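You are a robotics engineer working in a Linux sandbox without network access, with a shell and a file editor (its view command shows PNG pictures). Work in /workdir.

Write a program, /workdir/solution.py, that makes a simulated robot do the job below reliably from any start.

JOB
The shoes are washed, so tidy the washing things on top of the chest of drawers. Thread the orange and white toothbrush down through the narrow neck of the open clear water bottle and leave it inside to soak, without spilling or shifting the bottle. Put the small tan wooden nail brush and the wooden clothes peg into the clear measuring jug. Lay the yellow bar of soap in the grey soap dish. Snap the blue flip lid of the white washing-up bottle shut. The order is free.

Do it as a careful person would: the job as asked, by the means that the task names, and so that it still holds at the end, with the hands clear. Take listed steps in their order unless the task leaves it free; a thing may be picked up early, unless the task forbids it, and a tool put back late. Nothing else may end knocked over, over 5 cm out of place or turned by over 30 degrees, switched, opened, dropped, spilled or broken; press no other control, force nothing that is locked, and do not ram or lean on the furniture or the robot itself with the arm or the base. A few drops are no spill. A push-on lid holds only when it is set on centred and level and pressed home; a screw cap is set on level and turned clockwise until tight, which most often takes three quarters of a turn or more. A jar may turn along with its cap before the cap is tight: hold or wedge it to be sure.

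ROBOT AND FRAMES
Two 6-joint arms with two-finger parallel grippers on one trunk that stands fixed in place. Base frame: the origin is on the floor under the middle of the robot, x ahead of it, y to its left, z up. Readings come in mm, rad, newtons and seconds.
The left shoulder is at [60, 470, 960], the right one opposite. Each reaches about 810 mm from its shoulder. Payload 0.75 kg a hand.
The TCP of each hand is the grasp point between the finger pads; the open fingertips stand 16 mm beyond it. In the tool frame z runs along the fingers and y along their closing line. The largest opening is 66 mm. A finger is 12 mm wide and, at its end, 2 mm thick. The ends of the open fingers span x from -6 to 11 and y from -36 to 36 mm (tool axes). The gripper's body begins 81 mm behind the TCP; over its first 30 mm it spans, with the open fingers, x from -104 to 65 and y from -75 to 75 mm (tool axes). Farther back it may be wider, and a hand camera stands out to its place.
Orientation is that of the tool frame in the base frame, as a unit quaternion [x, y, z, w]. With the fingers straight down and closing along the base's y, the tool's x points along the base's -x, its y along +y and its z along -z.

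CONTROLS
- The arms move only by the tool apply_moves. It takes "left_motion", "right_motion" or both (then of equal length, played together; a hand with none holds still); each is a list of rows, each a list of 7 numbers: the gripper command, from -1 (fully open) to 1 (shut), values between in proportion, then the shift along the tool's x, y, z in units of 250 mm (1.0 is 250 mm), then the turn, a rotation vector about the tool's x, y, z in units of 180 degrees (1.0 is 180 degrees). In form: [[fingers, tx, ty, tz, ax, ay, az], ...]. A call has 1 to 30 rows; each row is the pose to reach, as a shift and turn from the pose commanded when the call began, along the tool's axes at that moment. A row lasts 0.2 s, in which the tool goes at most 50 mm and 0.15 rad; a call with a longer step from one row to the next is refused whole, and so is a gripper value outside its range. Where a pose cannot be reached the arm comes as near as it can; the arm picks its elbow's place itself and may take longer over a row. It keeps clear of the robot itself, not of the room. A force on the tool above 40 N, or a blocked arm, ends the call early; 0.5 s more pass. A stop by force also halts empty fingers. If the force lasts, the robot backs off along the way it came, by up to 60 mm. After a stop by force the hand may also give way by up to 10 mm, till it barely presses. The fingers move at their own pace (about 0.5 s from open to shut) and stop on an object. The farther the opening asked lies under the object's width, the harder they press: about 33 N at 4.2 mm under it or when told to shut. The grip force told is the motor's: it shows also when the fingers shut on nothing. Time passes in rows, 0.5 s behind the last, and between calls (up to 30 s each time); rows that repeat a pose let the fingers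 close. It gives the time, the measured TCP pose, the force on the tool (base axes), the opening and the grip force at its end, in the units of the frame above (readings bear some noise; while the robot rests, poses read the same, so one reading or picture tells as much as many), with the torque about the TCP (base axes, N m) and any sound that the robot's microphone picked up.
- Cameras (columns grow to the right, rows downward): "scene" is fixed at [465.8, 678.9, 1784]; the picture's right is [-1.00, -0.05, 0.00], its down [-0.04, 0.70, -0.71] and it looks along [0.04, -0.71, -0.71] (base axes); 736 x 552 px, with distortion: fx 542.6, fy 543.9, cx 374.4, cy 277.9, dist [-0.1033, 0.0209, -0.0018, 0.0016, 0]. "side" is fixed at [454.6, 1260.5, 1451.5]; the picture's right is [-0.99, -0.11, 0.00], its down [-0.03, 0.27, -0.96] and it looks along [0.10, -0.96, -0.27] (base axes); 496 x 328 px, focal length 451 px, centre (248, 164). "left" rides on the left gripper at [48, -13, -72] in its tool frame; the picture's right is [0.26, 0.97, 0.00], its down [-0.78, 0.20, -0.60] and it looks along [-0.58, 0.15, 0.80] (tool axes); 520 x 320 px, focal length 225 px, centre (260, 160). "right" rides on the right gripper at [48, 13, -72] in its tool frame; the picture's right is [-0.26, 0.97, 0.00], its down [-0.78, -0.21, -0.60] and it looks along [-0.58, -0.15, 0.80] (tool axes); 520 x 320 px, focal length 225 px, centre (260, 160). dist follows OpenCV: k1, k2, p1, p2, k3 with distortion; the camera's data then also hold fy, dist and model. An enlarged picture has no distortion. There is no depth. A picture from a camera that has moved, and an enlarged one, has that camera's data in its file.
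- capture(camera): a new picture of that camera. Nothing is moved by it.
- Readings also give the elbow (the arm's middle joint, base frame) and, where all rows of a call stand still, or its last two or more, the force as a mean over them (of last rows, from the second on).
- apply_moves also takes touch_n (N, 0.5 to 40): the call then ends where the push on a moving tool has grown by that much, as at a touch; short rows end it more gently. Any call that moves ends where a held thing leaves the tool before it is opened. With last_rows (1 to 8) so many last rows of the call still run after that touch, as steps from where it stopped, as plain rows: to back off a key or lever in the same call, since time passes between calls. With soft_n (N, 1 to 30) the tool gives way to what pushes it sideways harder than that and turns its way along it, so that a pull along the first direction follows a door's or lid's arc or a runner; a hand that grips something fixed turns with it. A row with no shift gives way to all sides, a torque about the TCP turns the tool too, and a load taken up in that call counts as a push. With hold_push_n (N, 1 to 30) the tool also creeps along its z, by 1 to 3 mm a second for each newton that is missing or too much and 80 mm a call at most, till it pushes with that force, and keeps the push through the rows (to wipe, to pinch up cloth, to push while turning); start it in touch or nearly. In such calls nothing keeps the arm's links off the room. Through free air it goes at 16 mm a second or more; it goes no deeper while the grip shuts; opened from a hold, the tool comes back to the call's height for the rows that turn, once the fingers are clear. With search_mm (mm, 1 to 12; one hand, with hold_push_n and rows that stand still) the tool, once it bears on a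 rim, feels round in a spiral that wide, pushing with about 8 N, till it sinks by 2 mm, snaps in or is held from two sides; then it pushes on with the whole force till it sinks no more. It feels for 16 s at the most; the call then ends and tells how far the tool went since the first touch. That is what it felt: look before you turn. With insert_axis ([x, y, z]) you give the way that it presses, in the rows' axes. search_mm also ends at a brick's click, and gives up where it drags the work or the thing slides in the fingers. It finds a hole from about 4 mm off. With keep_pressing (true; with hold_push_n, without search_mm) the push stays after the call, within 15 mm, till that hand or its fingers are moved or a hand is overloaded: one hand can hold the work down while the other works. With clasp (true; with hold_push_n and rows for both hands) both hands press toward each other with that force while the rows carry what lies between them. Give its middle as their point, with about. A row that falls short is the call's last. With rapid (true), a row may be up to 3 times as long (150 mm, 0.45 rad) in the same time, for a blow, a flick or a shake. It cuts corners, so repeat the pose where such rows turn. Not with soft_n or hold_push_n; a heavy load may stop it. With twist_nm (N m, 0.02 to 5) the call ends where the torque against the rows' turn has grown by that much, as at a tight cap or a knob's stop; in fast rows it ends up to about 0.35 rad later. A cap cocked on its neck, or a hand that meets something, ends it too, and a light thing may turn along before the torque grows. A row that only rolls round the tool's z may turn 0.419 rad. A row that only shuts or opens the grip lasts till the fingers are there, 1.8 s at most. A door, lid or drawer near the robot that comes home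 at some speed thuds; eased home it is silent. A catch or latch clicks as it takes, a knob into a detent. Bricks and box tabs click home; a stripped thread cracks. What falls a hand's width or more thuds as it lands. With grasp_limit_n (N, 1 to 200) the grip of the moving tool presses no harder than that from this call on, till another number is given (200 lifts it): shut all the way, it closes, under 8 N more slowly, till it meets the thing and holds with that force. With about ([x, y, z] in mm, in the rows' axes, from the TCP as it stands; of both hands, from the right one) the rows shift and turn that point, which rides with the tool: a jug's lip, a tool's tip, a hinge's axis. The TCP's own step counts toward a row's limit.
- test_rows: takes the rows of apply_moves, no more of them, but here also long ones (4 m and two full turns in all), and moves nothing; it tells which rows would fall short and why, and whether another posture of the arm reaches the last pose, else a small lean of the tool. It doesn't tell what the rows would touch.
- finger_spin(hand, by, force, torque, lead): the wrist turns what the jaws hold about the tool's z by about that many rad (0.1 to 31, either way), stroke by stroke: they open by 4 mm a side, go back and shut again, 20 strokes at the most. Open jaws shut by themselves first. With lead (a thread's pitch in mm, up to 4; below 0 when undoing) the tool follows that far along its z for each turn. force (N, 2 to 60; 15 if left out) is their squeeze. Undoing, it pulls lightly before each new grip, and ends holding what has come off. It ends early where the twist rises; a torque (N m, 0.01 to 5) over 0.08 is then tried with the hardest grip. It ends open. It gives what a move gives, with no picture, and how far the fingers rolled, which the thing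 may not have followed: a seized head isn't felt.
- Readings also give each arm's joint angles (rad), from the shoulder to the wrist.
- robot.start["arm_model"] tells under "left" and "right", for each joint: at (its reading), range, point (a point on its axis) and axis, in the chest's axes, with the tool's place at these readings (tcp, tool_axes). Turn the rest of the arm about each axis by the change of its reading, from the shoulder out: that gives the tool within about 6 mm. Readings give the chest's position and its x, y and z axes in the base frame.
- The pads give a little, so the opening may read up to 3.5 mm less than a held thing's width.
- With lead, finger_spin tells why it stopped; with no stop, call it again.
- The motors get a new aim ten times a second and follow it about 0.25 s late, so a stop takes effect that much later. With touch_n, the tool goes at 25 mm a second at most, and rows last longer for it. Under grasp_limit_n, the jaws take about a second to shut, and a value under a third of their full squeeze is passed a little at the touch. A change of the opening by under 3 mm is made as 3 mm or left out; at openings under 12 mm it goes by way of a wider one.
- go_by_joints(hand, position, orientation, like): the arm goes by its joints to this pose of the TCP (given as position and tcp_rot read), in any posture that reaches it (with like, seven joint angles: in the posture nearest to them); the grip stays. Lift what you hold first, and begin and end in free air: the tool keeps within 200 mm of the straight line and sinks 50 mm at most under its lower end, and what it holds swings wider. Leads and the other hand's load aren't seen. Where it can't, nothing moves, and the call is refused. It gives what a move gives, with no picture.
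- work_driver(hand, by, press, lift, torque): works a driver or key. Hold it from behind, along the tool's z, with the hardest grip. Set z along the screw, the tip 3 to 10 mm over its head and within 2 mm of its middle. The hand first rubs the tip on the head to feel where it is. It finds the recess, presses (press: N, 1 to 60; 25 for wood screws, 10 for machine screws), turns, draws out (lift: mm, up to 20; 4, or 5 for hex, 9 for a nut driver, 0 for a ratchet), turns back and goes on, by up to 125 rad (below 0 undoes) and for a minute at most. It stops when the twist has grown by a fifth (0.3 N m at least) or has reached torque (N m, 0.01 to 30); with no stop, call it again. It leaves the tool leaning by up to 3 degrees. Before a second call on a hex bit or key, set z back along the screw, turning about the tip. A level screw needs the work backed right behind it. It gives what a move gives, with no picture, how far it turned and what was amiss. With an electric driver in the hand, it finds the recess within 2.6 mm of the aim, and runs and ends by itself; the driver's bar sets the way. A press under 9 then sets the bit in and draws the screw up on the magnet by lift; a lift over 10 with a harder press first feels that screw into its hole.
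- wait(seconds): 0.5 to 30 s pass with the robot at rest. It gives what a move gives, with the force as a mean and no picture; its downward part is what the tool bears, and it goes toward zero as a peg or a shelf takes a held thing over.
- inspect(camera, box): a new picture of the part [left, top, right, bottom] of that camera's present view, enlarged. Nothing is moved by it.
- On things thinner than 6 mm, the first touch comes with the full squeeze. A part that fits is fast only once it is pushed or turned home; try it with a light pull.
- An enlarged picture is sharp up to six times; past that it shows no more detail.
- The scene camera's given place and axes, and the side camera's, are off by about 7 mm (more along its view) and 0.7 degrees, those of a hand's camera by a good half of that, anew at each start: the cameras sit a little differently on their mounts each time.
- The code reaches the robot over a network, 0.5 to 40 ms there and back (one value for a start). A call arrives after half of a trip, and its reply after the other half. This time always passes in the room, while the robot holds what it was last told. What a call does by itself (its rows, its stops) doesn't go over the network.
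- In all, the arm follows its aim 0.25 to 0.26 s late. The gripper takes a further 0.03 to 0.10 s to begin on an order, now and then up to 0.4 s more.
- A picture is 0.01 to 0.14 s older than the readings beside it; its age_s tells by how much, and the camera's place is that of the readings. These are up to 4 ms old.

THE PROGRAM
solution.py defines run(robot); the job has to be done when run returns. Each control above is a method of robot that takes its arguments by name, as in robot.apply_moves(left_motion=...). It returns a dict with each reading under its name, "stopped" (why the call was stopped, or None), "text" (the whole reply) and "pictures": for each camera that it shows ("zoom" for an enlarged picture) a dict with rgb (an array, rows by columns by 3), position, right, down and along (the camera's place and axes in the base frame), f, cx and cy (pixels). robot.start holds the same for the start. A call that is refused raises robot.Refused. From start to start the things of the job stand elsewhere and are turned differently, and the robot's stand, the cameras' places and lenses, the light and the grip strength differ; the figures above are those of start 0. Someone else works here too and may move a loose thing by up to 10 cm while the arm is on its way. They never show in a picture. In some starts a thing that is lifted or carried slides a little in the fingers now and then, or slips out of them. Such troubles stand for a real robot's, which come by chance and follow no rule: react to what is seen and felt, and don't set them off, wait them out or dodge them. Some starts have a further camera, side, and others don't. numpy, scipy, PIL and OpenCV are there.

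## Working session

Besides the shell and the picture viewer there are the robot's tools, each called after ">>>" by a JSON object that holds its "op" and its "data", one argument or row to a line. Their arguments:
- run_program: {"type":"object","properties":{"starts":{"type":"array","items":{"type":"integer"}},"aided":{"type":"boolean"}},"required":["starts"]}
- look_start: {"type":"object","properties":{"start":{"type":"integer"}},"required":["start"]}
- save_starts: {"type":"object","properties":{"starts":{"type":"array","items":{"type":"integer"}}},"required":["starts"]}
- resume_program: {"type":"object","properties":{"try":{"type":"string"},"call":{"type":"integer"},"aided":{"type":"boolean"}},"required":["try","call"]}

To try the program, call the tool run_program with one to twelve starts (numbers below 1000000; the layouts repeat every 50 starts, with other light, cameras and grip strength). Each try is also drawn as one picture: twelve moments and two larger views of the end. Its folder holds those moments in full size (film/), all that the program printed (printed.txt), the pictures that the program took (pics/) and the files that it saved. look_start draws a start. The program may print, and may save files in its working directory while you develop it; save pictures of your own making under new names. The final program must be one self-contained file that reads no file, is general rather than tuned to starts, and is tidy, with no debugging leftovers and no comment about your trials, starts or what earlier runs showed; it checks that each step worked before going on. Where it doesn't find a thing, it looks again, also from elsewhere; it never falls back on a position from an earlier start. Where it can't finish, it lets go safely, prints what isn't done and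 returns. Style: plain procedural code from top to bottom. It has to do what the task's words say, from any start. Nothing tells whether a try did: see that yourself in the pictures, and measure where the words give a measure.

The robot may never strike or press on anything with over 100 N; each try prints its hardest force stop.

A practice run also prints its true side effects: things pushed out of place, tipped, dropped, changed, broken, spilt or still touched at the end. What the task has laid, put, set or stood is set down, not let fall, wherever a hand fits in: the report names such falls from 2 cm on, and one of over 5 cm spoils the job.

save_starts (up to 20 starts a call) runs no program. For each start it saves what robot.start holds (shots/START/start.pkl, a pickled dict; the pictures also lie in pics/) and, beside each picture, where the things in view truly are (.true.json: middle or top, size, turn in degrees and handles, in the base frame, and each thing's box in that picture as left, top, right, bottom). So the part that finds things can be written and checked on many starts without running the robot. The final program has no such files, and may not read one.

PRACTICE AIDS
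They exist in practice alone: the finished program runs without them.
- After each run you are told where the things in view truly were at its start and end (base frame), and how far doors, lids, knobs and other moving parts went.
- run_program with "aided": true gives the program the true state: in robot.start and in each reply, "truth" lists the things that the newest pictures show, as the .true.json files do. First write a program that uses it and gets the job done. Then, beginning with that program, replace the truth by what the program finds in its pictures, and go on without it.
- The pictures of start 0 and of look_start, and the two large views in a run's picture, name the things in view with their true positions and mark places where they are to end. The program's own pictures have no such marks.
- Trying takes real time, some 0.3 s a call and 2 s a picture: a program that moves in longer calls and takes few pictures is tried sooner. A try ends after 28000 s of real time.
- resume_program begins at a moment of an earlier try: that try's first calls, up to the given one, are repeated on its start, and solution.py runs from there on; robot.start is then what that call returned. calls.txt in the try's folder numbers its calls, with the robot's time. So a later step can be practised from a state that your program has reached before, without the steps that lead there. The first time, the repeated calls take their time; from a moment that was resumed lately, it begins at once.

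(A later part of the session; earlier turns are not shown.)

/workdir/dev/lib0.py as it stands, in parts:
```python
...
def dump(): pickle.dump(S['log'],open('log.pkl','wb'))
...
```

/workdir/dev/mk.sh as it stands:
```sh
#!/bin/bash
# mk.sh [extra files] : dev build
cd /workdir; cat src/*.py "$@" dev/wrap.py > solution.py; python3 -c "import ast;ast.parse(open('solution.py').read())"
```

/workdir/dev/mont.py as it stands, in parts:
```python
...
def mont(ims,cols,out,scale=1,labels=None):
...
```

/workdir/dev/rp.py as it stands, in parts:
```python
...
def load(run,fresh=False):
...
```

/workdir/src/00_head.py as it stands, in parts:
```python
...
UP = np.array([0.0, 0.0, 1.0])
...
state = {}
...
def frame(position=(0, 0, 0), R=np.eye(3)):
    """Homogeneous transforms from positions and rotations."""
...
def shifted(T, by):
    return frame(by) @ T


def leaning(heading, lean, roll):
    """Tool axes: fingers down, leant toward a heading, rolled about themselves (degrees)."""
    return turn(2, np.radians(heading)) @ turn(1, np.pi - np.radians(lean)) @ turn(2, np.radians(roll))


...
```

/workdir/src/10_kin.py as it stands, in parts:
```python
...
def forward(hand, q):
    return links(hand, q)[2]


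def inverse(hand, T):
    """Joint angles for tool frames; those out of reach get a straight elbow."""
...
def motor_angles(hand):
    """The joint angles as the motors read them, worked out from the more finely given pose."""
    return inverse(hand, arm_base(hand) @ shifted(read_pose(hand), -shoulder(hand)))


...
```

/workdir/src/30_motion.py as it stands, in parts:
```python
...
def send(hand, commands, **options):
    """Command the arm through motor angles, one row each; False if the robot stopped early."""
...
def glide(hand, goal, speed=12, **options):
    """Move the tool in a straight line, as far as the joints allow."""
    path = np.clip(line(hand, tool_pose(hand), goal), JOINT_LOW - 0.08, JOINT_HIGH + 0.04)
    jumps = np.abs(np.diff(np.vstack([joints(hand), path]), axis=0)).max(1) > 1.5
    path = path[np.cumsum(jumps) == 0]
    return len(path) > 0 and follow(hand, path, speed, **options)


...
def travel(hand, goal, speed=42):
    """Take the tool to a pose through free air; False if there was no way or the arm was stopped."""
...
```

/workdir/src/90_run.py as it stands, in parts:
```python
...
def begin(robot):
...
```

>>> {"op": "run_program", "data": {
  "starts": [4,11,19,1],
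  "aided": true
}}

```text
start 4: the program ran to its end; ended at 600 s after 444 calls; force stops 0; side effects: none; picture: runs/011_start4/film.png
truly, at the start (base frame, mm): toothbrush middle [496.0, -66.0, 868.0], turned 42.0 degrees; water bottle middle [609.0, -194.0, 966.0], turned -49.0 degrees; clothes peg middle [464.0, 259.0, 865.0], turned -3.0 degrees; measuring jug middle [592.0, 194.0, 932.0], turned 85.0 degrees; nail brush middle [416.0, 116.0, 877.0], turned 101.0 degrees; washing up bottle flip lid middle [600.0, -300.0, 1074.0], turned to 150.0 degrees (shut 0.0, open 150.0); bar of soap middle [343.0, -132.0, 875.0], turned -83.0 degrees; soap dish middle [469.0, -289.0, 872.0], turned 170.0 degrees; washing up bottle middle [640.0, -300.0, 963.0], turned 90.0 degrees; light switch rocker middle [736.0, -480.0, 1243.0], turned to 7.0 degrees (shut -7.0, open 7.0)
truly, at the end (base frame, mm): toothbrush middle [403.0, 35.0, 868.0], turned 90.0 degrees; water bottle middle [609.0, -194.0, 966.0], turned -48.0 degrees; clothes peg middle [595.0, 136.0, 899.0], turned 22.0 degrees; measuring jug middle [591.0, 194.0, 932.0], turned 85.0 degrees; nail brush middle [590.0, 174.0, 888.0], turned -6.0 degrees; washing up bottle flip lid middle [640.0, -300.0, 1070.0], turned to -0.0 degrees (shut 0.0, open 150.0); bar of soap middle [471.0, -289.0, 884.0], turned -10.0 degrees; soap dish middle [469.0, -291.0, 872.0], turned 170.0 degrees
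truly, parts that move: washing up bottle flip lid turns from 0 (shut) to 150 (open) degrees: 150 at the start, -0 to 150 on the way, -0 at the end; light switch rocker turns from -7 (shut) to 7 (open) degrees: 7 at the start, 7 to 7 on the way, 7 at the end; top chest drawer slides from 0 (shut) to 313 (open) mm: 0 at the start, 0 to 0 on the way, 0 at the end; second chest drawer slides from 0 (shut) to 313 (open) mm: 0 at the start, 0 to 0 on the way, 0 at the end
Not done: toothbrush
 real 966s cpu 86s

start 11: the program ran to its end; ended at 526 s after 375 calls; force stops 0; side effects: none; picture: runs/011_start11/film.png
truly, at the start (base frame, mm): toothbrush middle [524.0, 33.0, 868.0], turned 70.0 degrees; water bottle middle [639.0, -181.0, 966.0], turned -81.0 degrees; clothes peg middle [420.0, 249.0, 865.0], turned -77.0 degrees; measuring jug middle [682.0, 97.0, 932.0], turned -79.0 degrees; nail brush middle [355.0, 8.0, 877.0], turned 122.0 degrees; washing up bottle flip lid middle [600.0, -300.0, 1074.0], turned to 150.0 degrees (shut 0.0, open 150.0); bar of soap middle [462.0, -183.0, 875.0], turned -56.0 degrees; soap dish middle [437.0, -321.0, 872.0], turned 103.0 degrees; washing up bottle middle [640.0, -300.0, 963.0], turned 90.0 degrees; light switch rocker middle [736.0, -480.0, 1243.0], turned to 7.0 degrees (shut -7.0, open 7.0)
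truly, at the end (base frame, mm): toothbrush middle [680.0, -41.0, 868.0], turned -106.0 degrees; water bottle middle [639.0, -181.0, 966.0], turned -80.0 degrees; clothes peg middle [668.0, 94.0, 870.0], turned -42.0 degrees; measuring jug middle [683.0, 96.0, 932.0], turned -79.0 degrees; nail brush middle [683.0, 113.0, 881.0], turned -48.0 degrees; washing up bottle flip lid middle [640.0, -300.0, 1070.0], turned to -0.0 degrees (shut 0.0, open 150.0); bar of soap middle [439.0, -321.0, 884.0], turned -78.0 degrees; soap dish middle [436.0, -321.0, 872.0], turned 103.0 degrees
truly, parts that move: washing up bottle flip lid turns from 0 (shut) to 150 (open) degrees: 150 at the start, -0 to 150 on the way, -0 at the end; light switch rocker turns from -7 (shut) to 7 (open) degrees: 7 at the start, 7 to 7 on the way, 7 at the end; top chest drawer slides from 0 (shut) to 313 (open) mm: 0 at the start, 0 to 0 on the way, 0 at the end; second chest drawer slides from 0 (shut) to 313 (open) mm: 0 at the start, 0 to 0 on the way, 0 at the end
All done.
 real 780s cpu 85s

start 19: the program crashed; ended at 703 s after 372 calls; force stops 0; side effects: water bottle tipped; spilled 254 ml or g; water bottle was pushed out of place; toothbrush is still touched; clothes peg was dropped, not set down; something was spilt; picture: runs/011_start19/film.png
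truly, at the start (base frame, mm): toothbrush middle [355.0, 66.0, 868.0], turned -81.0 degrees; water bottle middle [618.0, 81.0, 966.0], turned -154.0 degrees; clothes peg middle [380.0, 378.0, 865.0], turned -22.0 degrees; measuring jug middle [614.0, 251.0, 932.0], turned 11.0 degrees; nail brush middle [357.0, 236.0, 877.0], turned -26.0 degrees; washing up bottle flip lid middle [600.0, -200.0, 1074.0], turned to 150.0 degrees (shut 0.0, open 150.0); bar of soap middle [459.0, -69.0, 875.0], turned -64.0 degrees; soap dish middle [495.0, -214.0, 872.0], turned 110.0 degrees
truly, at the end (base frame, mm): toothbrush middle [623.0, 79.0, 1159.0], turned 177.0 degrees; water bottle middle [485.0, 113.0, 891.0], turned -103.0 degrees; clothes peg middle [371.0, 729.0, 460.0], turned 37.0 degrees; measuring jug middle [531.0, 299.0, 932.0], turned 12.0 degrees; nail brush middle [517.0, 296.0, 881.0], turned 112.0 degrees; washing up bottle flip lid middle [640.0, -200.0, 1070.0], turned to -0.0 degrees (shut 0.0, open 150.0); bar of soap middle [493.0, -215.0, 884.0], turned 109.0 degrees; soap dish middle [495.0, -214.0, 872.0], turned 110.0 degrees; washing up bottle middle [640.0, -200.0, 963.0], turned 90.0 degrees; lid middle [700.0, 50.0, 866.0], turned 90.0 degrees; light switch rocker middle [736.0, -380.0, 1243.0], turned to 7.0 degrees (shut -7.0, open 7.0)
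truly, parts that move: washing up bottle flip lid turns from 0 (shut) to 150 (open) degrees: 150 at the start, -0 to 150 on the way, -0 at the end; light switch rocker turns from -7 (shut) to 7 (open) degrees: 7 at the start, 7 to 7 on the way, 7 at the end; top chest drawer slides from 0 (shut) to 313 (open) mm: 0 at the start, 0 to 0 on the way, 0 at the end; second chest drawer slides from 0 (shut) to 313 (open) mm: 0 at the start, 0 to 0 on the way, 0 at the end
[372 703s] hold toothbrush [-15.   -0.6   0.1] [ -1.1 -10.7   0.5] support 0.08 2 w 12.5
 real 1054s cpu 105s
Traceback (most recent call last):
ValueError: not enough values to unpack (expected 2, got 0)

During handling of the above exception, another exception occurred:

Traceback (most recent call last):
  File "solution.py", line 1469, in run
    try: _run(rec)
         ~~~~^^^^^
  File "solution.py", line 1428, in run
    left = [name for name in JOBS if not any(put_away(name) for _ in range(5))]
                                         ~~~^^^^^^^^^^^^^^^^^^^^^^^^^^^^^^^^^^
  File "solution.py", line 1428, in <genexpr>
    left = [name for name in JOBS if not any(put_away(name) for _ in range(5))]
                                             ~~~~~~~~^^^^^^
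  File "solution.py", line 1413, in put_away
    done = holding(hand) and deliver(hand, name, hold)
                             ~~~~~~~^^^^^^^^^^^^^^^^^^
  File "solution.py", line 1298, in thread_into_bottle
    brush = tool_pose(hand) @ np.linalg.inv(hold)
                              ~~~~~~~~~~~~~^^^^^^
numpy.linalg.LinAlgError: 0-dimensional array given. Array must be at least two-dimensional

start 1: the program ran to its end; ended at 520 s after 317 calls; force stops 0; side effects: none; picture: runs/011_start1/film.png
truly, at the start (base frame, mm): toothbrush middle [564.0, -42.0, 868.0], turned -72.0 degrees; water bottle middle [587.0, -191.0, 966.0], turned 97.0 degrees; clothes peg middle [353.0, 102.0, 865.0], turned 173.0 degrees; measuring jug middle [610.0, 208.0, 932.0], turned -106.0 degrees; nail brush middle [439.0, 163.0, 877.0], turned 14.0 degrees; washing up bottle flip lid middle [600.0, -300.0, 1074.0], turned to 150.0 degrees (shut 0.0, open 150.0); bar of soap middle [420.0, -42.0, 875.0], turned -39.0 degrees; soap dish middle [416.0, -190.0, 872.0], turned -135.0 degrees; washing up bottle middle [640.0, -300.0, 963.0], turned 90.0 degrees; light switch rocker middle [736.0, -480.0, 1243.0], turned to 7.0 degrees (shut -7.0, open 7.0)
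truly, at the end (base frame, mm): toothbrush middle [581.0, -187.0, 959.0], turned 151.0 degrees; water bottle middle [587.0, -191.0, 966.0], turned 96.0 degrees; clothes peg middle [474.0, -73.0, 865.0], turned 165.0 degrees; measuring jug middle [610.0, 209.0, 932.0], turned -105.0 degrees; nail brush middle [618.0, 244.0, 909.0], turned -143.0 degrees; washing up bottle flip lid middle [640.0, -300.0, 1070.0], turned to -0.0 degrees (shut 0.0, open 150.0); bar of soap middle [415.0, -191.0, 884.0], turned -137.0 degrees; soap dish middle [416.0, -190.0, 872.0], turned -135.0 degrees
truly, parts that move: washing up bottle flip lid turns from 0 (shut) to 150 (open) degrees: 150 at the start, -0 to 150 on the way, -0 at the end; light switch rocker turns from -7 (shut) to 7 (open) degrees: 7 at the start, 7 to 7 on the way, 7 at the end; top chest drawer slides from 0 (shut) to 313 (open) mm: 0 at the start, 0 to 0 on the way, 0 at the end; second chest drawer slides from 0 (shut) to 313 (open) mm: 0 at the start, 0 to 0 on the way, 0 at the end
Not done: peg
 real 717s cpu 99s
```

```bash
cd /workdir && cut -c1-210 runs/011_start11/log.txt
```

```text
[43 83s] locate soap [ 458.6 -182.3] 123 score 0.84 support 9.56 21
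[43 83s] locate nail brush [351.9   8.8] 121 score 0.80 support 8.04 21
[43 83s] locate peg [417.2 250.5] 103 score 0.77 support 8.08 21
[43 83s] locate toothbrush [520.9  33.2] 71 score 0.69 support 9.63 21
[43 83s] locate dish [ 434.  -320.3] 103 score 0.88 support 6.85 21
[43 83s] locate jug [678.2 110.8] 0 score 0.80 support 2.73 21
[43 83s] locate water bottle [ 635.4 -180.4] 0 score 0.36 support 2.41 21
[43 83s] locate washing-up bottle [ 635.9 -299.7] 0 score 0.62 support 2.12 21
[43 83s] locate cap [696.1 -49.8] 0 score 0.78 support 8.00 21
[43 83s] sweep 2.0 50.0 180.0 0.1288888888888889
   # 54 apply_moves {'heard': 'click'}
[59 127s] 4 [4.  0.3 8.8] [ 1.6 35.4  0.6 -3.1  0.6  4.4] [19.4, 8.4, 5.4] None
[62 127s] -0.0
[63 128s] 8 [ 3.4 -0.2  8.5] [ 2.2 29.8  0.1 -5.8  1.   5.1] [11.7, 5.5, 3.4] None
[66 128s] -0.0
[67 129s] 12 [ 3.4 -0.   8.4] [ 1.5 27.8 -8.6  3.1  6.4 -6.4] [15.7, 7.9, 8.7] None
[70 129s] -0.0
[71 130s] 16 [ 3.2 -0.3  8.4] [ 1.6 22.1 -8.5  0.9  2.9 -5.4] [15.1, 7.6, 10.4] None
[74 130s] -0.0
[75 131s] 20 [ 3.2 -0.9  8.5] [ 1.5 16.9 -9.1 -2.6  0.  -1.8] [15.4, 7.3, 12.0] None
[78 131s] -0.0
[79 132s] 24 [ 3.6 -1.3  8.4] [  1.3  13.1 -11.4  -5.9  -2.7   1.6] [14.1, 6.1, 12.6] None
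[82 132s] -0.0
[83 133s] 28 [ 3.2 -1.7  8.3] [  0.8   7.5 -12.6  -4.4  -3.1  -0.9] [13.5, 6.6, 12.9] None
[86 133s] -0.0
[87 134s] 32 [ 2.5 -1.9  8.2] [  1.4   0.7 -11.5  -5.9  -4.7  -0.1] [14.7, 5.5, 14.5] None
[90 134s] -0.0
[95 137s] soap direct 0.0 right
[101 144s] locate soap [ 459.3 -182.2] 123 score 0.67 support 1.29 3
[109 154s] grasp miss [-0.7 -0.3 -0.6]
[110 156s] width 53.2
[111 157s] bring soap cost 0 [ 434.  -318.3  891. ]
[116 165s] hold soap [-0.2 -0.6 -0.9] [ 9.6 -0.4  0.4] support 1.33 3 w 53.2
[119 165s] in place dish [-0.2 -0.8] support 0.73 3
[123 173s] peg direct 74.08578958335397 left
[123 173s] peg regrasp 89.08578958335397 (np.float64(0.0), 'left')
[129 190s] locate peg [416.8 250.2] 103 score 0.81 support 2.73 3
[133 197s] grasp miss [-0.6  0.5 -0.1]
[134 198s] width 10.8
[135 200s] bring peg cost 74 [ 656.   116.8 1015.2]
[140 209s] hold peg [-0.4  0.2  0.1] [-1.   0.1  0.1] support 1.96 3 w 10.8
[142 209s] in place jug [-1.6 -0.2] support 0.57 2
[145 215s] jug miss [ 0.6 -1.2  2.5] low 87.33094221724491
[149 219s] nail brush direct 59.24933063319518 left
[149 219s] nail brush regrasp 63.73384658816266 (np.float64(0.0), 'left')
[155 238s] locate nail brush [352.4   9.2] 122 score 0.92 support 2.58 3
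[165 249s] grasp miss [ 0.4  0.4 -1. ]
[166 251s] width 35.0
[167 252s] bring nail brush cost 59 [ 666.9  122.1 1019.2]
[173 264s] hold nail brush [ 0.3  0.3 -0.6] [-0.8  0.1 -0.9] support 1.81 3 w 35.0
[176 264s] in place jug [-1.9  0.5] support 0.98 3
[179 270s] jug miss [1.  1.1 0.1] low 75.65110453040995
[184 274s] toothbrush direct 1.208672309735058 right
[190 286s] locate toothbrush [521.1  34.2] 71 score 0.68 support 1.22 2
[199 298s] grasp miss [-0.   0.5  0.1]
[200 299s] width 13.0
[201 301s] bring toothbrush cost 1 [ 624.2 -181.8 1090. ]
[205 309s] hold toothbrush [-4.6 -0.3 -2. ] [ 8.5 -0.2 -0.5] support 0.42 2 w 13.0
[207 309s] in place water bottle [-0.   1.1] support 1.05 2
[212 313s] hold toothbrush [ 1.7  0.8 -0.3] [-0.7  0.5  0.5] support 0.81 4 w 13.0
[212 313s] tip [-2.4 -0.1 25.5] axis [1.4 0.2] bristles [-1.  0.] mouth [ 636.5 -179.1 1072.4] ([636.0, -182.0, 1192.0], 14.0, 91) ([639.0, -181.0, 966.0], -81.0, 0)
[213 314s]    miss [-0.1  0.5  0.8]
[215 314s] hold toothbrush [-0.6 -0.   1.2] [-0.8 -0.8 -0.6] support 0.51 2 w 13.0
[215 314s] tip [-1.5  1.3 12.5] axis [-0.5  0.4] bristles [-1.  0.] mouth [ 636.9 -179.1 1072. ] ([640.0, -180.0, 1180.0], -53.0, 90) ([639.0, -181.0, 966.0], -81.0, 0)
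[216 317s]    miss [ 3.7  1.8 -0.5]
[217 318s]    miss [1.2 0.  1.1]
[218 319s]    miss [ 0.4  0.4 -3.5]
[220 319s] hold toothbrush [-0.2  0.7 -1.5] [-0.7  2.7  0.8] support 0.52 2 w 13.0
[220 319s] tip [ 7.4 -1.2 -0.1] axis [ 2.5 -1. ] bristles [-1.  0.] mouth [ 636.4 -179.3 1072.5] ([642.0, -181.0, 1168.0], -57.0, 90) ([639.0, -181.0, 966.0], -81.0, 0)
[221 321s]    miss [0.8 3.3 1.6]
[223 321s] hold toothbrush [0.6 1.5 0.7] [-1.9 -1.4 -0.2] support 0.55 2 w 13.0
[223 321s] tip [-2.8  4.2 -0.7] axis [-0.8  0.4] bristles [-1. -0.] mouth [ 636.4 -179.2 1072.5] ([639.0, -178.0, 1167.0], 156.0, 89) ([639.0, -181.0, 966.0], -81.0, 0)
[224 324s]    miss [1.6 2.6 7.6]
[236 348s] toothbrush direct 0.032037595993305135 right
[241 353s] locate toothbrush [401.2  71.3] 90 score 0.71 support 1.48 2
[244 359s] grasp miss [-0.2  0.8  0.4]
[245 361s] width 12.8
[246 362s] bring toothbrush cost -0 [ 623.9 -179.3 1090. ]
[250 371s] hold toothbrush [-3.8 -0.3 -2.9] [ 8.7  0.3 -0.1] support 0.33 2 w 12.8
[252 371s] in place water bottle [0.3 1.3] support 0.84 2
[257 373s] hold toothbrush [-0.6  0.2  0.9] [2.9 2.  1.6] support 0.64 4 w 12.8
[257 373s] tip [-0.5 -4.8 24.6] axis [ 2.3 -2.1] bristles [-1.   0.3] mouth [ 636.6 -179.  1072.5] ([634.0, -179.0, 1193.0], 53.0, 90) ([639.0, -181.0, 966.0], -80.0, 0)
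[258 376s]    miss [2.9 3.1 0.5]
[259 377s]    miss [1.2 0.6 0.8]
[260 378s]    miss [-0.9 -0.8  1.1]
[261 379s]    miss [0.4 1.4 0.1]
[263 379s] hold toothbrush [-0.1  0.3  0.7] [-1.3  0.1 -0. ] support 0.40 2 w 12.8
[263 379s] tip [ 2.1  1.6 11.4] axis [0.3 0.1] bristles [-1.   0.3] mouth [ 635.8 -179.4 1073. ] ([638.0, -177.0, 1181.0], 126.0, 88) ([639.0, -181.0, 966.0], -80.0, 0)
[264 381s]    miss [1.1 0.9 1.2]
[265 382s]    miss [0.9 1.  1.7]
[266 383s]    miss [5.2 0.8 3.3]
[267 384s]    miss [ 1.  -0.8  0.1]
[269 384s] hold toothbrush [ 0.5  0.8 -0.7] [-0.1 -0.1 -0.2] support 0.39 2 w 12.8
[269 384s] tip [0.1 0.5 4.6] axis [0.1 0.1] bristles [-1.   0.3] mouth [ 635.9 -179.3 1073. ] ([638.0, -179.0, 1174.0], 127.0, 88) ([639.0, -181.0, 966.0], -80.0, 0)
[270 386s]    miss [0.8 2.4 1.8]
[272 386s] hold toothbrush [-0.4  1.2 -1.7] [0.8 1.9 0.7] support 0.37 2 w 12.8
[272 386s] tip [ 4.2 -0.1 -1.8] axis [ 2.1 -1.1] bristles [-1.   0.3] mouth [ 636.  -179.3 1073.1] ([638.0, -177.0, 1168.0], 122.0, 88) ([639.0, -181.0, 966.0], -80.0, 0)
[273 388s]    miss [ 1.  -1.5  4.8]
[281 407s] toothbrush direct 0.032037595993305135 right
[285 412s] locate toothbrush [ 403.2 -107.5] 90 score 0.70 support 1.31 2
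[288 418s] grasp miss [ 0.2 -0.1 -0.4]
[289 419s] width 13.2
[290 420s] bring toothbrush cost -0 [ 624.8 -179.2 1090. ]
[294 430s] hold toothbrush [-3.8 -0.3 -1.4] [ 3.4 -0.1 -0.3] support 0.33 2 w 13.2
[296 430s] in place water bottle [0.4 1. ] support 0.86 2
[301 433s] hold toothbrush [ 0.2 -0.2 -0. ] [-0.4  0.   0.2] support 0.72 4 w 13.2
[301 433s] tip [-5.3  2.3 24.3] axis [ 0.2 -0.5] bristles [-1.   0.1] mouth [ 636.4 -179.3 1072.6] ([635.0, -178.0, 1193.0], -63.0, 90) ([639.0, -181.0, 966.0], -80.0, 0)
[302 435s]    miss [0.2 1.4 3. ]
[303 436s]    miss [1.7 1.1 2.1]
[304 437s]    miss [ 1.8  0.7 -2. ]
[305 438s]    miss [-0.6 -0.5 -1.2]
[307 438s] hold toothbrush [ 0.9 -0.1 -0.3] [1.6 0.8 0.3] support 0.38 2 w 13.2
[307 438s] tip [ 1.9 -1.1 11.3] axis [ 0.3 -0.8] bristles [-1.   0.2] mouth [ 635.9 -179.6 1072.9] ([641.0, -181.0, 1179.0], -118.0, 90) ([639.0, -181.0, 966.0], -80.0, 0)
[308 441s]    miss [0.1 0.5 1.6]
[310 441s] hold toothbrush [-2.3  0.2 -0.3] [0.3 1.8 1.6] support 0.35 2 w 13.2
[310 441s] tip [ 4.5 -4.7  3.3] axis [ 1.7 -2.1] bristles [-1.   0.2] mouth [ 635.8 -179.5 1072.9] ([639.0, -180.0, 1173.0], -173.0, 89) ([639.0, -181.0, 966.0], -80.0, 0)
[311 442s]    miss [0.3 0.9 2.7]
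[313 442s] hold toothbrush [ 1.6  1.4 -1.3] [-0.5 -0.7 -0.5] support 0.40 2 w 13.2
[313 442s] tip [-2.7  4.2  1.1] axis [-0.3  0.7] bristles [-1.   0.2] mouth [ 635.8 -179.6 1073.2] ([638.0, -178.0, 1170.0], 132.0, 88) ([639.0, -181.0, 966.0], -80.0, 0)
[314 445s]    miss [0.7 1.4 6.4]
[322 463s] toothbrush direct 0.032037595993305135 right
[326 467s] locate toothbrush [ 403.  -106.9] 90 score 0.75 support 1.33 2
[331 475s] grasp miss [-0.1 -0.9 -0. ]
[332 476s] width 13.2
[333 478s] bring toothbrush cost -0 [ 624.4 -179.1 1090. ]
[337 488s] hold toothbrush [-3.6 -0.2 -0.9] [ 3.  -0.4 -0.4] support 0.33 2 w 13.2
[339 488s] in place water bottle [0.5 0.8] support 0.87 2
[344 490s] hold toothbrush [-0.4 -0.1 -0.2] [1.6 0.5 0.3] support 0.67 4 w 13.2
[344 490s] tip [-3.9  1.5 22.2] axis [ 0.7 -0.4] bristles [-1.   0.2] mouth [ 637.2 -179.2 1072. ] ([636.0, -178.0, 1191.0], -29.0, 91) ([639.0, -181.0, 966.0], -80.0, 0)
[345 492s]    miss [-0.6  2.2 -6.9]
[346 494s]    miss [-0.9  0.5  0.6]
[347 494s]    miss [-0.   0.  -4.5]
[349 494s] hold toothbrush [ 0.4 -0.8  1.6] [-0.9 -2.2 -0.6] support 0.45 2 w 13.2
[349 494s] tip [-3.7  2.4  7.6] axis [-2.4  0.7] bristles [-1.   0.2] mouth [ 636.2 -179.6 1072.6] ([642.0, -180.0, 1176.0], -150.0, 90) ([639.0, -181.0, 966.0], -80.0, 0)
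[350 497s]    miss [0.2 0.3 0.5]
[352 497s] hold toothbrush [-4.1 -0.2 -3. ] [2.1 8.2 4.2] support 0.33 2 w 13.2
[352 497s] tip [ 20.5 -15.2   1.6] axis [ 7.5 -5.4] bristles [-1.   0.2] mouth [ 635.6 -179.8 1073. ] ([641.0, -181.0, 1173.0], -21.0, 92) ([639.0, -181.0, 966.0], -80.0, 0)
[353 502s]    miss [1.9 0.4 0.3]
[355 502s] hold toothbrush [3.5 0.1 0.9] [ 0.6 -0.6  0. ] support 0.44 2 w 13.2
[355 502s] tip [0.7 0.8 0.9] axis [-0.1 -0.4] bristles [-1.   0.2] mouth [ 635.8 -179.8 1072.9] ([635.0, -174.0, 1171.0], 140.0, 85) ([639.0, -181.0, 966.0], -80.0, 0)
[356 505s]    miss [0.  3.7 0.9]
[358 505s] hold toothbrush [-0.4  0.6 -0.5] [-2.8 -0.2  0.6] support 0.46 2 w 13.2
[358 505s] tip [-1.5  3.1 -9.8] axis [-0.1 -0. ] bristles [-1.   0.1] mouth [ 636.1 -180.5 1073.3] ([633.0, -173.0, 1161.0], 133.0, 85) ([639.0, -181.0, 967.0], -80.0, 0)
[359 507s]    miss [0.4 2.3 1.3]
All done.
```

```bash
cd /workdir && sed -n '/soap direct/,$p' runs/011_start19/log.txt | cut -c1-170
```

```text
[93 136s] soap direct 0.6892653256363157 right
[101 156s] locate soap [458.4 -70. ] 115 score 0.88 support 2.21 3
[105 162s] grasp miss [ 0.1 -1.  -0.2]
[106 164s] width 54.0
[107 165s] bring soap cost 0 [ 493.4 -208.8  888.7]
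[113 179s] hold soap [-1.  -0.4  4.2] [-0.5  0.4  0.1] support 1.56 3 w 53.6
[116 179s] in place dish [-0.6 -0.2] support 1.08 3
[120 186s] peg direct 18.749361922510356 left
[126 196s] locate peg [379.9 377.2] 158 score 0.58 support 1.85 3
[130 203s] grasp miss [0.1 0.3 0.7]
[131 204s] width 11.4
[132 206s] bring peg cost 16 [612.9 232.2 956. ]
[138 218s] hold peg [-0.   0.3 -1.4] [-1.2 -5.5 -0.1] support 1.90 3 w 11.4
[141 218s] in place jug [1.3 6.4] support 0.12 3
   # 151 apply_moves {'heard': 'thud, thud'}
[153 244s] locate jug [516.2 296.4] 0 score 0.77 support 1.10 6
[153 244s] bring peg cost 11 [525.5 303.9 947.7]
[158 262s] peg direct 6.779413145693413 left
[164 269s] locate peg [ 318.4 -216.1] 88 score 0.09 support 0.06 3
[176 297s] locate peg [322.  228.6] 71 score 0.34 support 0.25 6
[182 316s] locate peg [401.6 205.3] 119 score 0.35 support 0.12 8
[182 316s] peg direct 6.779413145693413 left
[188 328s] locate peg [ 517.9 -263.6] 130 score 0.11 support 0.04 3
[200 355s] locate peg [322.4 227.5] 73 score 0.35 support 0.21 6
[206 374s] locate peg [401.8 206. ] 120 score 0.35 support 0.12 8
[206 374s] peg direct 6.779413145693413 left
[212 386s] locate peg [ 506.  -190.2] 163 score 0.07 support 0.04 3
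[224 413s] locate peg [322.1 228.4] 72 score 0.35 support 0.25 6
[230 432s] locate peg [401.8 206.1] 121 score 0.35 support 0.10 8
[230 432s] peg direct 6.779413145693413 left
[237 444s] locate peg [ 476.5 -185.1] 23 score 0.07 support 0.04 3
[249 470s] locate peg [322.  228.1] 71 score 0.35 support 0.25 6
[255 489s] locate peg [402.2 205.5] 120 score 0.34 support 0.12 8
[255 489s] nail brush direct 18.974441120402687 left
[261 502s] locate nail brush [590.6  83.3] 146 score 0.66 support 0.19 3
[273 527s] locate nail brush [356.3 234.9] 154 score 0.90 support 1.58 6
[273 527s] nail brush direct 18.91722249265922 left
[279 541s] locate nail brush [357.3 234.6] 154 score 0.66 support 1.65 3
[285 551s] grasp miss [ 0.1 -0.2 -0.5]
[286 552s] width 36.1
[287 555s] bring nail brush cost 10 [528.  298.3 981.6]
[292 574s] nail brush direct 16.44966605813592 left
[298 580s] locate nail brush [542.8 172.7] 16 score 0.70 support 2.06 3
[305 588s] grasp miss [ 0.2  1.  -0.4]
[306 590s] width 35.0
[307 591s] bring nail brush cost 13 [521.1 285.4 979.2]
[313 603s] hold nail brush [-0.2  0.  -0.2] [-1.3  0.1  1. ] support 1.50 3 w 35.0
[316 603s] in place jug [0.1 0.3] support 0.96 3
[319 609s] jug miss [ 0.1  0.6 -1.2] low 34.5819415952634
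[324 613s] toothbrush direct 0.375 left
[329 619s] locate toothbrush [355.   66.4] -82 score 0.75 support 1.22 2
[334 626s] grasp miss [0.6 0.2 0.2]
[335 627s] width 12.9
[336 629s] bring toothbrush cost 1 [ 612.1   90.  1090. ]
[341 646s] hold toothbrush [-9.  -0.6 -3.6] [ 7.1  2.3 -0.5] support 0.62 2 w 12.5
[343 646s] in place water bottle [-0.2 -0.4] support 1.03 2
[343 646s] bring toothbrush cost -2 [ 610.8   82.1 1090. ]
[347 655s] hold toothbrush [-2.9 -0.3  0.2] [0.2 0.2 0.6] support 0.81 2 w 12.5
[349 655s] in place water bottle [-0.1 -0.8] support 0.90 2
[354 660s] hold toothbrush [0.7 0.1 0. ] [-10.6   0.2  -0.8] support 1.05 4 w 12.5
[354 660s] tip [-1.4 -0.3  8.8] axis [0.1 0.5] bristles [-1.   0.1] mouth [ 617.1   80.1 1073.6] ([617.0, 80.0, 1178.0], 157.0, 89) ([618.0, 81.0, 966.0], -154.0, 0)
[355 662s]    miss [-0.5 -0.9  1.1]
[356 663s]    miss [ 0.7 -0.6  0.8]
[357 664s]    miss [-1.3  1.4  3.8]
[358 665s]    miss [ 0.1  0.4 -0.1]
[360 665s] hold toothbrush [-15.4  -1.5  -5.7] [ 0.2  5.6 -1.7] support 0.32 2 w 12.5
[360 665s] tip [14.3  2.9 -3.9] axis [5.7 1.1] bristles [-1.   0.1] mouth [ 616.7   80.3 1073.7] ([619.0, 82.0, 1181.0], -174.0, 89) ([618.0, 81.0, 966.0], -154.0, 0)
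[361 672s]    miss [ -7.8   7.6 -56.9]
[362 675s]    miss [ -9.4   8.8 -32.5]
[363 679s]    miss [ -8.7  11.  -52.4]
[364 682s]    miss [ -9.2   9.8 -55.4]
[366 682s] hold toothbrush [17.8 -0.7  5.2] [  1.6 -29.3   0.4] support 0.56 2 w 12.5
[366 682s] tip [-83.9  17.3   0.7] axis [-32.3   8.4] bristles [-0.8  0.1] mouth [ 616.7   80.3 1073.7] ([587.0, 85.0, 1148.0], 167.0, 52) ([485.0, 113.0, 891.0], -103.0,
[370 703s]    miss [-1.  -1.1 -5. ]
[372 703s] hold toothbrush [-15.   -0.6   0.1] [ -1.1 -10.7   0.5] support 0.08 2 w 12.5
```

```bash
cd /workdir && cat > /tmp/a.py <<'E'
import sys;sys.path.insert(0,'/workdir/dev')
from see import *
ims=[];L=[]
for run,ns in(('011_start11',(208,209,211,212)),('011_start19',(350,351,353,354)),('011_start19',(359,360))):
    V=load(run)
    for v in V:
        if v['n'] in ns: ims.append(cv2.resize(bgr(v),None,fx=320/v['rgb'].shape[0],fy=320/v['rgb'].shape[0],interpolation=cv2.INTER_AREA));L.append(str(v['n'])+v['camera'])
mont(ims,4,'v/a.png',.9,L)
E
python3 /tmp/a.py; grep -v '^\[[0-9]* [0-9]*s\]    miss' runs/011_start4/log.txt | sed -n '/soap direct/,$p' | cut -c1-110 | head -50;  sed -n '/peg direct/,$p' runs/011_start1/log.txt | cut -c1-110 | head -40
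```

```text
[93 137s] soap direct 0.0 right
[99 145s] locate soap [ 342.2 -134.9] 97 score 0.83 support 2.29 3
[105 153s] grasp miss [-0.3 -0.3 -1.3]
[106 154s] width 53.1
[107 156s] bring soap cost 0 [ 465.2 -293.7  888.5]
[112 164s] hold soap [-0.5  0.5  2.1] [ 8.3 -2.4 -0.4] support 1.21 3 w 53.1
[115 164s] in place dish [-0.3 -0.1] support 0.44 3
[115 164s] bring soap cost 0 [ 465.1 -294.1  890.4]
[120 170s] hold soap [-0.1  0.1 -0.8] [ 5.3  2.5 -0.4] support 0.94 3 w 53.1
[123 170s] in place dish [-0.4 -0.4] support 0.52 3
[127 177s] peg direct 24.30935611719091 left
[133 189s] locate peg [463.1 256. ] -3 score 0.69 support 1.75 3
[141 199s] grasp miss [0.7 0.4 1.5]
[142 200s] width 11.2
[143 203s] bring peg cost 19 [605.1 162.5 974.1]
[150 222s] hold peg [0.7 0.2 0. ] [-2.2  0.1  0.7] support 1.83 3 w 11.2
[153 222s] in place jug [-0.5 -0.5] support 1.29 3
[156 228s] jug miss [ 0.7  1.1 -0.9] low 39.7729687806808
[161 232s] nail brush direct 22.31717802401014 left
[167 245s] locate nail brush [415.8 113.1] 101 score 0.88 support 2.69 3
[169 250s] grasp miss [-0.3  0.2 -0.2]
[170 252s] width 35.0
[171 254s] bring nail brush cost 21 [595.8 173.3 994.8]
[176 262s] hold nail brush [ 0.4 -0.1 -0.1] [0.5 0.5 0.9] support 1.69 3 w 35.0
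[178 262s] in place jug [-1.  -0.7] support 0.91 2
[181 268s] jug miss [0.5 0.1 1.7] low 47.181494286019756
[186 272s] toothbrush direct 1.1585836679087644 right
[193 282s] locate toothbrush [496.  -69.4] 42 score 0.63 support 1.49 3
[201 292s] grasp miss [0.4 0.3 0.7]
[202 293s] width 13.0
[203 295s] bring toothbrush cost 0 [ 594.1 -196.8 1090. ]
[210 310s] hold toothbrush [-2.3  0.2 -2.2] [-2.8  0.9  0.3] support 1.15 3 w 13.0
[213 310s] in place water bottle [0.2 1.9] support 0.78 3
[220 314s] hold toothbrush [-0.5  0.6  0.5] [ 1.3 -0.2  0.2] support 2.12 6 w 13.0
[220 314s] tip [ 0.9 -1.1 19.6] axis [ 0.7 -0.9] bristles [-1. -0.] mouth [ 606.5 -196.  1072.8] ([608.0, -192
[227 319s] hold toothbrush [-3.3  0.3 -1.8] [ 2.6  2.2 -0.5] support 1.01 3 w 13.0
[227 319s] tip [4.6 2.8 8.2] axis [2.  0.5] bristles [-1.  0.] mouth [ 606.6 -196.3 1072.9] ([608.0, -191.0, 1
[234 324s] hold toothbrush [3.8 0.5 1.1] [-2.  -1.5  0.3] support 1.12 3 w 13.0
[234 324s] tip [-2.4  0.1  8.7] axis [-1.5 -0.2] bristles [-1. -0.] mouth [ 605.8 -196.7 1073.3] ([607.0, -193
[238 327s] hold toothbrush [-1.6  0.  -2.4] [ 4.   2.3 -0.6] support 1.08 3 w 13.0
[238 327s] tip [ 7.1  3.3 -2.5] axis [2.8 0.6] bristles [-1.  0.] mouth [ 606.2 -196.4 1073.2] ([609.0, -191.0
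[249 353s] toothbrush direct 0.032037595993305135 right
[255 364s] locate toothbrush [406.3  30. ] 90 score 0.78 support 1.50 2
[263 374s] grasp miss [0.8 0.7 0.3]
[264 375s] width 13.2
[265 377s] bring toothbrush cost -0 [ 596.1 -195.5 1090. ]
[269 386s] hold toothbrush [-21.4  -0.3  -0.4] [ 7.3 -1.7  0.3] support 0.42 2 w 13.2
[271 386s] in place water bottle [-0.6  1.8] support 0.77 2
[271 386s] bring toothbrush cost -5 [ 596.7 -194.2 1090. ]
[275 389s] hold toothbrush [ 1.  -0.4 -0.2] [-4.6 -0.2  0.6] support 0.46 2 w 13.2
[123 176s] peg direct 15.920667773855532 left
[129 188s] locate peg [350.9 104.5] 173 score 0.66 support 2.60 3
[137 198s] grasp miss [0.9 0.2 1.1]
[138 200s] width 10.8
[139 201s] bring peg cost 12 [626.8 213.4 963.8]
[145 222s] peg direct 15.923114850680058 left
[150 230s] locate peg [472.2 -69.3] 165 score 0.78 support 2.48 3
[157 239s] grasp miss [0.  0.2 1. ]
[158 240s] width 10.8
[159 242s] bring peg cost 11 [626.8 213.4 963.8]
[163 256s] peg direct 15.923698068878487 left
[169 264s] locate peg [471.1 -71.3] 165 score 0.79 support 2.46 3
[179 276s] grasp miss [-0.2  0.4  1.1]
[180 277s] width 10.8
[181 278s] bring peg cost 12 [626.8 213.4 963.8]
[185 292s] peg direct 15.923294630819305 left
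[190 300s] locate peg [470.7 -70.7] 165 score 0.79 support 2.52 3
[192 305s] grasp miss [-0.4  0.1  0.9]
[193 306s] width 10.8
[194 307s] bring peg cost 12 [626.8 213.4 963.8]
[198 321s] peg direct 15.924181933566555 left
[203 329s] locate peg [472. -69.] 165 score 0.78 support 1.77 3
[206 335s] grasp miss [-0.   0.3  1. ]
[207 336s] width 10.8
[208 338s] bring peg cost 12 [626.8 213.4 963.8]
[212 351s] nail brush direct 21.34189217950511 left
[219 372s] locate nail brush [436.9 165.7] 14 score 0.80 support 2.06 3
[223 379s] grasp miss [-0.1  0.2 -1.2]
[224 380s] width 35.1
[225 382s] bring nail brush cost 19 [616.6 223.3 991.7]
[231 393s] hold nail brush [-0.7 -0.1 -2.2] [ 0.6 -0.3  0.6] support 2.08 3 w 35.1
[233 393s] in place jug [-1.1 -0.5] support 0.77 2
[236 399s] jug miss [-0.  -0.1 -2.1] low 39.70197968152365
[241 403s] toothbrush direct inf None
[241 403s] toothbrush regrasp 14.983967891926383 (np.float64(2.7956668653097143), 'left')
[247 414s] locate toothbrush [562.2 -38.8] -73 score 0.67 support 2.22 3
[251 420s] grasp miss [0.1 0.1 0.9]
[252 422s] width 14.0
[259 442s] toothbrush direct -0.016032108073617213 right
[266 461s] locate toothbrush [507.2  37.3] 17 score 0.78 support 0.90 2
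```

View /workdir/v/a.png

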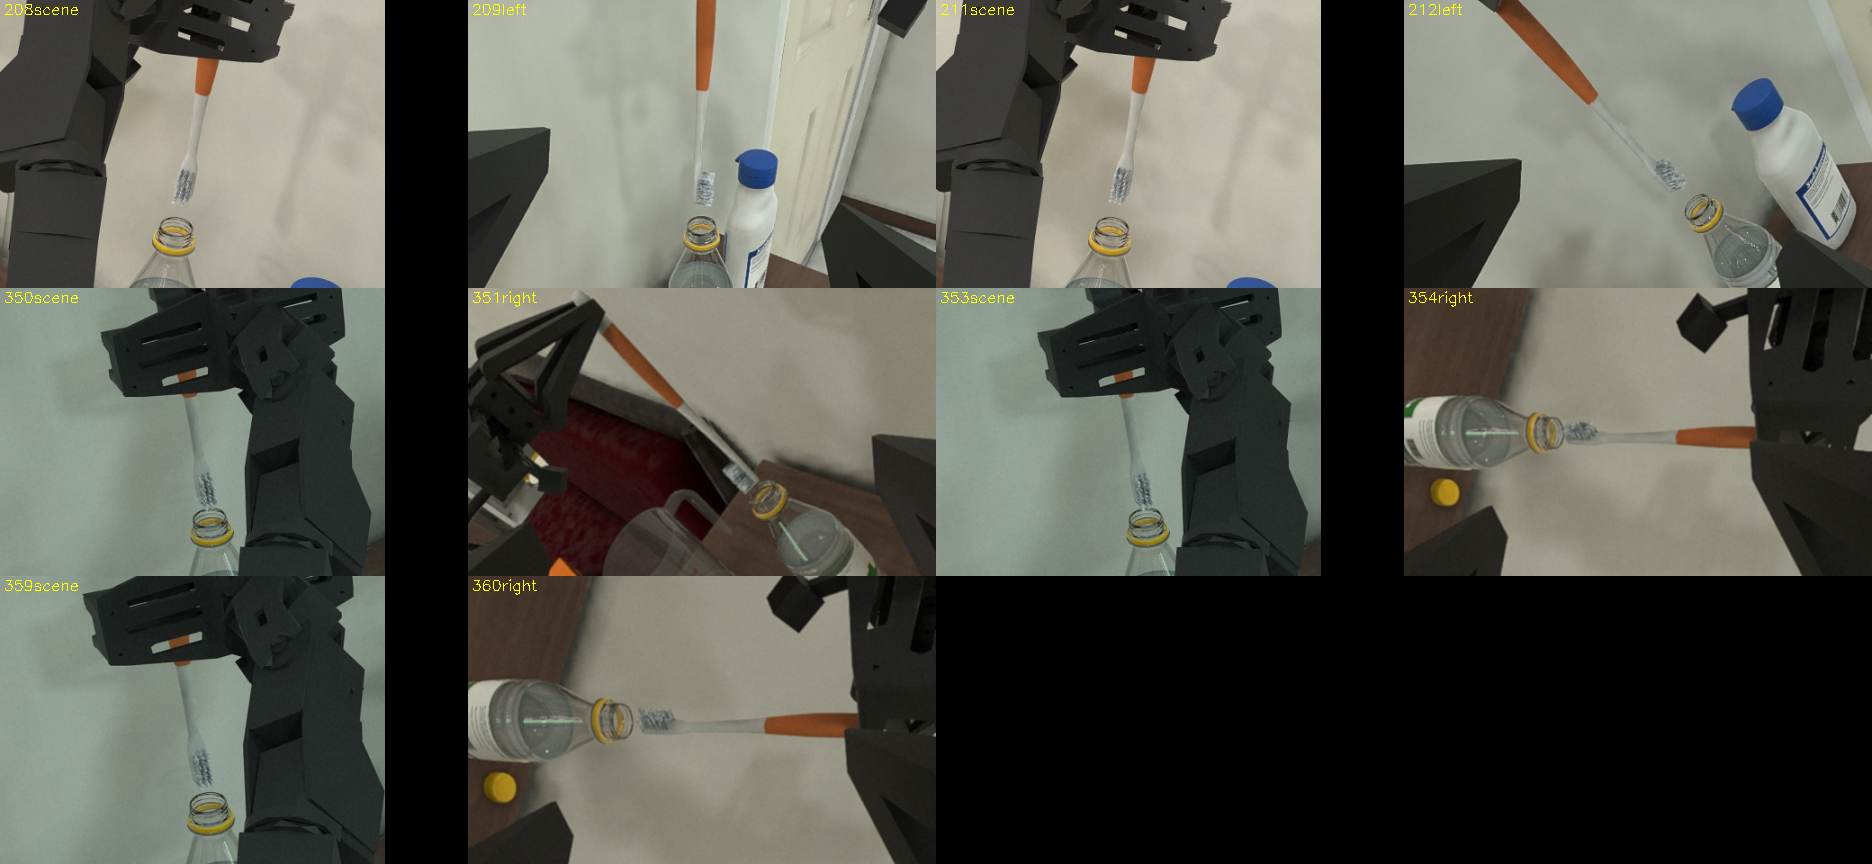

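```bash
cd /workdir && cat > dev/t7.py <<'E'
def run(robot):
    begin(robot);h='right';R=[]
    P=frame((630,-180,1290),leaning(5,85,180))
    travel(h,shifted(P,30*UP));glide(h,P,6)
    def rec(tag): R.append((tag,state['command'][h].copy(),motor_angles(h),np.array(state['reading'][h+'_joint angles'])))
    rec('0')
    for tag,d,n in(('z',(0,0,0),8),('dn',(0,0,-1.5),12),('+y',(0,1,0),10),('-y',(0,-1,0),12),('+x',(1,0,0),10),('-x',(-1,0,0),14),('up',(0,0,2),16),('z',(0,0,0),5)):
        for i in range(n):
            send(h,[inverse(h,shifted(forward(h,state['command'][h]),np.array(d,float)))]);rec(tag)
    for j in (1,2,4,5):
        for s in(1,-1):
            for i in range(10):
                c=state['command'][h].copy();c[j]+=s*(.005 if j==1 else .003 if j==2 else .002);send(h,[c]);rec('j%d'%j)
    _pk.dump(R,open('fine.pkl','wb'))
E
dev/mk.sh dev/t7.py
```

```text
(no output)
```

>>> {"op": "run_program", "data": {
  "starts": [11,4],
  "aided": true
}}

```text
start 11: the program ran to its end; ended at 133 s after 172 calls; force stops 0; side effects: none; picture: runs/012_start11/film.png
truly, at the start (base frame, mm): toothbrush middle [524.0, 33.0, 868.0], turned 70.0 degrees; water bottle middle [639.0, -181.0, 966.0], turned -81.0 degrees; clothes peg middle [420.0, 249.0, 865.0], turned -77.0 degrees; measuring jug middle [682.0, 97.0, 932.0], turned -79.0 degrees; nail brush middle [355.0, 8.0, 877.0], turned 122.0 degrees; washing up bottle flip lid middle [600.0, -300.0, 1074.0], turned to 150.0 degrees (shut 0.0, open 150.0); bar of soap middle [462.0, -183.0, 875.0], turned -56.0 degrees; soap dish middle [437.0, -321.0, 872.0], turned 103.0 degrees; washing up bottle middle [640.0, -300.0, 963.0], turned 90.0 degrees; light switch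 rocker middle [736.0, -480.0, 1243.0], turned to 7.0 degrees (shut -7.0, open 7.0)
truly, at the end (base frame, mm): toothbrush middle [524.0, 33.0, 868.0], turned 70.0 degrees; water bottle middle [639.0, -181.0, 966.0], turned -81.0 degrees; clothes peg middle [420.0, 249.0, 865.0], turned -77.0 degrees; measuring jug middle [682.0, 97.0, 932.0], turned -79.0 degrees; nail brush middle [355.0, 8.0, 877.0], turned 122.0 degrees; washing up bottle flip lid middle [600.0, -300.0, 1074.0], turned to 150.0 degrees (shut 0.0, open 150.0); bar of soap middle [462.0, -183.0, 875.0], turned -56.0 degrees; soap dish middle [437.0, -321.0, 872.0], turned 103.0 degrees; light switch rocker middle [736.0, -480.0, 1243.0], turned to 7.0 degrees (shut -7.0, open 7.0); washing up bottle middle [640.0, -300.0, 963.0], turned 90.0 degrees
truly, parts that move: washing up bottle flip lid turns from 0 (shut) to 150 (open) degrees: 150 at the start, 150 to 150 on the way, 150 at the end; light switch rocker turns from -7 (shut) to 7 (open) degrees: 7 at the start, 7 to 7 on the way, 7 at the end
real 205s cpu 1s

start 4: the program ran to its end; ended at 132 s after 172 calls; force stops 0; side effects: none; picture: runs/012_start4/film.png
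truly, at the start (base frame, mm): toothbrush middle [496.0, -66.0, 868.0], turned 42.0 degrees; water bottle middle [609.0, -194.0, 966.0], turned -49.0 degrees; clothes peg middle [464.0, 259.0, 865.0], turned -3.0 degrees; measuring jug middle [592.0, 194.0, 932.0], turned 85.0 degrees; nail brush middle [416.0, 116.0, 877.0], turned 101.0 degrees; washing up bottle flip lid middle [600.0, -300.0, 1074.0], turned to 150.0 degrees (shut 0.0, open 150.0); bar of soap middle [343.0, -132.0, 875.0], turned -83.0 degrees; soap dish middle [469.0, -289.0, 872.0], turned 170.0 degrees; washing up bottle middle [640.0, -300.0, 963.0], turned 90.0 degrees; light switch rocker middle [736.0, -480.0, 1243.0], turned to 7.0 degrees (shut -7.0, open 7.0)
truly, at the end (base frame, mm): toothbrush middle [496.0, -66.0, 868.0], turned 42.0 degrees; water bottle middle [609.0, -194.0, 966.0], turned -49.0 degrees; clothes peg middle [464.0, 259.0, 865.0], turned -3.0 degrees; measuring jug middle [592.0, 194.0, 932.0], turned 85.0 degrees; nail brush middle [416.0, 116.0, 877.0], turned 101.0 degrees; washing up bottle flip lid middle [600.0, -300.0, 1074.0], turned to 150.0 degrees (shut 0.0, open 150.0); bar of soap middle [343.0, -132.0, 875.0], turned -83.0 degrees; soap dish middle [469.0, -289.0, 872.0], turned 170.0 degrees; light switch rocker middle [736.0, -480.0, 1243.0], turned to 7.0 degrees (shut -7.0, open 7.0); washing up bottle middle [640.0, -300.0, 963.0], turned 90.0 degrees
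truly, parts that move: washing up bottle flip lid turns from 0 (shut) to 150 (open) degrees: 150 at the start, 150 to 150 on the way, 150 at the end; light switch rocker turns from -7 (shut) to 7 (open) degrees: 7 at the start, 7 to 7 on the way, 7 at the end
real 200s cpu 1s
```

```bash
cd /workdir && cat dev/plot.py; python3 -c "import matplotlib" 
```

```text
import cv2,numpy as np
COL=[(200,0,0),(0,0,220),(0,150,0),(200,0,200),(0,160,200),(120,120,0),(0,0,0)]
def plot(curves,title='',w=500,h=300,dots=False):
    im=np.full((h,w,3),255,np.uint8)
    X=np.concatenate([c[0] for c in curves]);Y=np.concatenate([c[1] for c in curves])
    x0,x1,y0,y1=X.min(),X.max()+1e-9,Y.min(),Y.max()+1e-9
    f=lambda x,y:np.stack([45+(np.asarray(x)-x0)/(x1-x0)*(w-55),h-22-(np.asarray(y)-y0)/(y1-y0)*(h-42)],-1).astype(np.int32)
    for t in np.linspace(0,1,5):
        y=y0+t*(y1-y0);x=x0+t*(x1-x0)
        cv2.line(im,tuple(f(x0,y)),tuple(f(x1,y)),(220,)*3);cv2.putText(im,f'{y:.3g}',(0,f(x0,y)[1]+4),0,.4,0,1)
        cv2.line(im,tuple(f(x,y0)),tuple(f(x,y1)),(220,)*3);cv2.putText(im,f'{x:.4g}',(f(x,y0)[0]-20,h-6),0,.4,0,1)
    for k,c in enumerate(curves):
        P=f(c[0],c[1])
        if not dots: cv2.polylines(im,[P],False,COL[k%7],1,cv2.LINE_AA)
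        for p in P: cv2.circle(im,tuple(p),2,COL[k%7],-1)
    cv2.putText(im,title,(50,14),0,.5,0,1);return imTraceback (most recent call last):
  File "<string>", line 1, in <module>
    import matplotlib
ModuleNotFoundError: No module named 'matplotlib'
```

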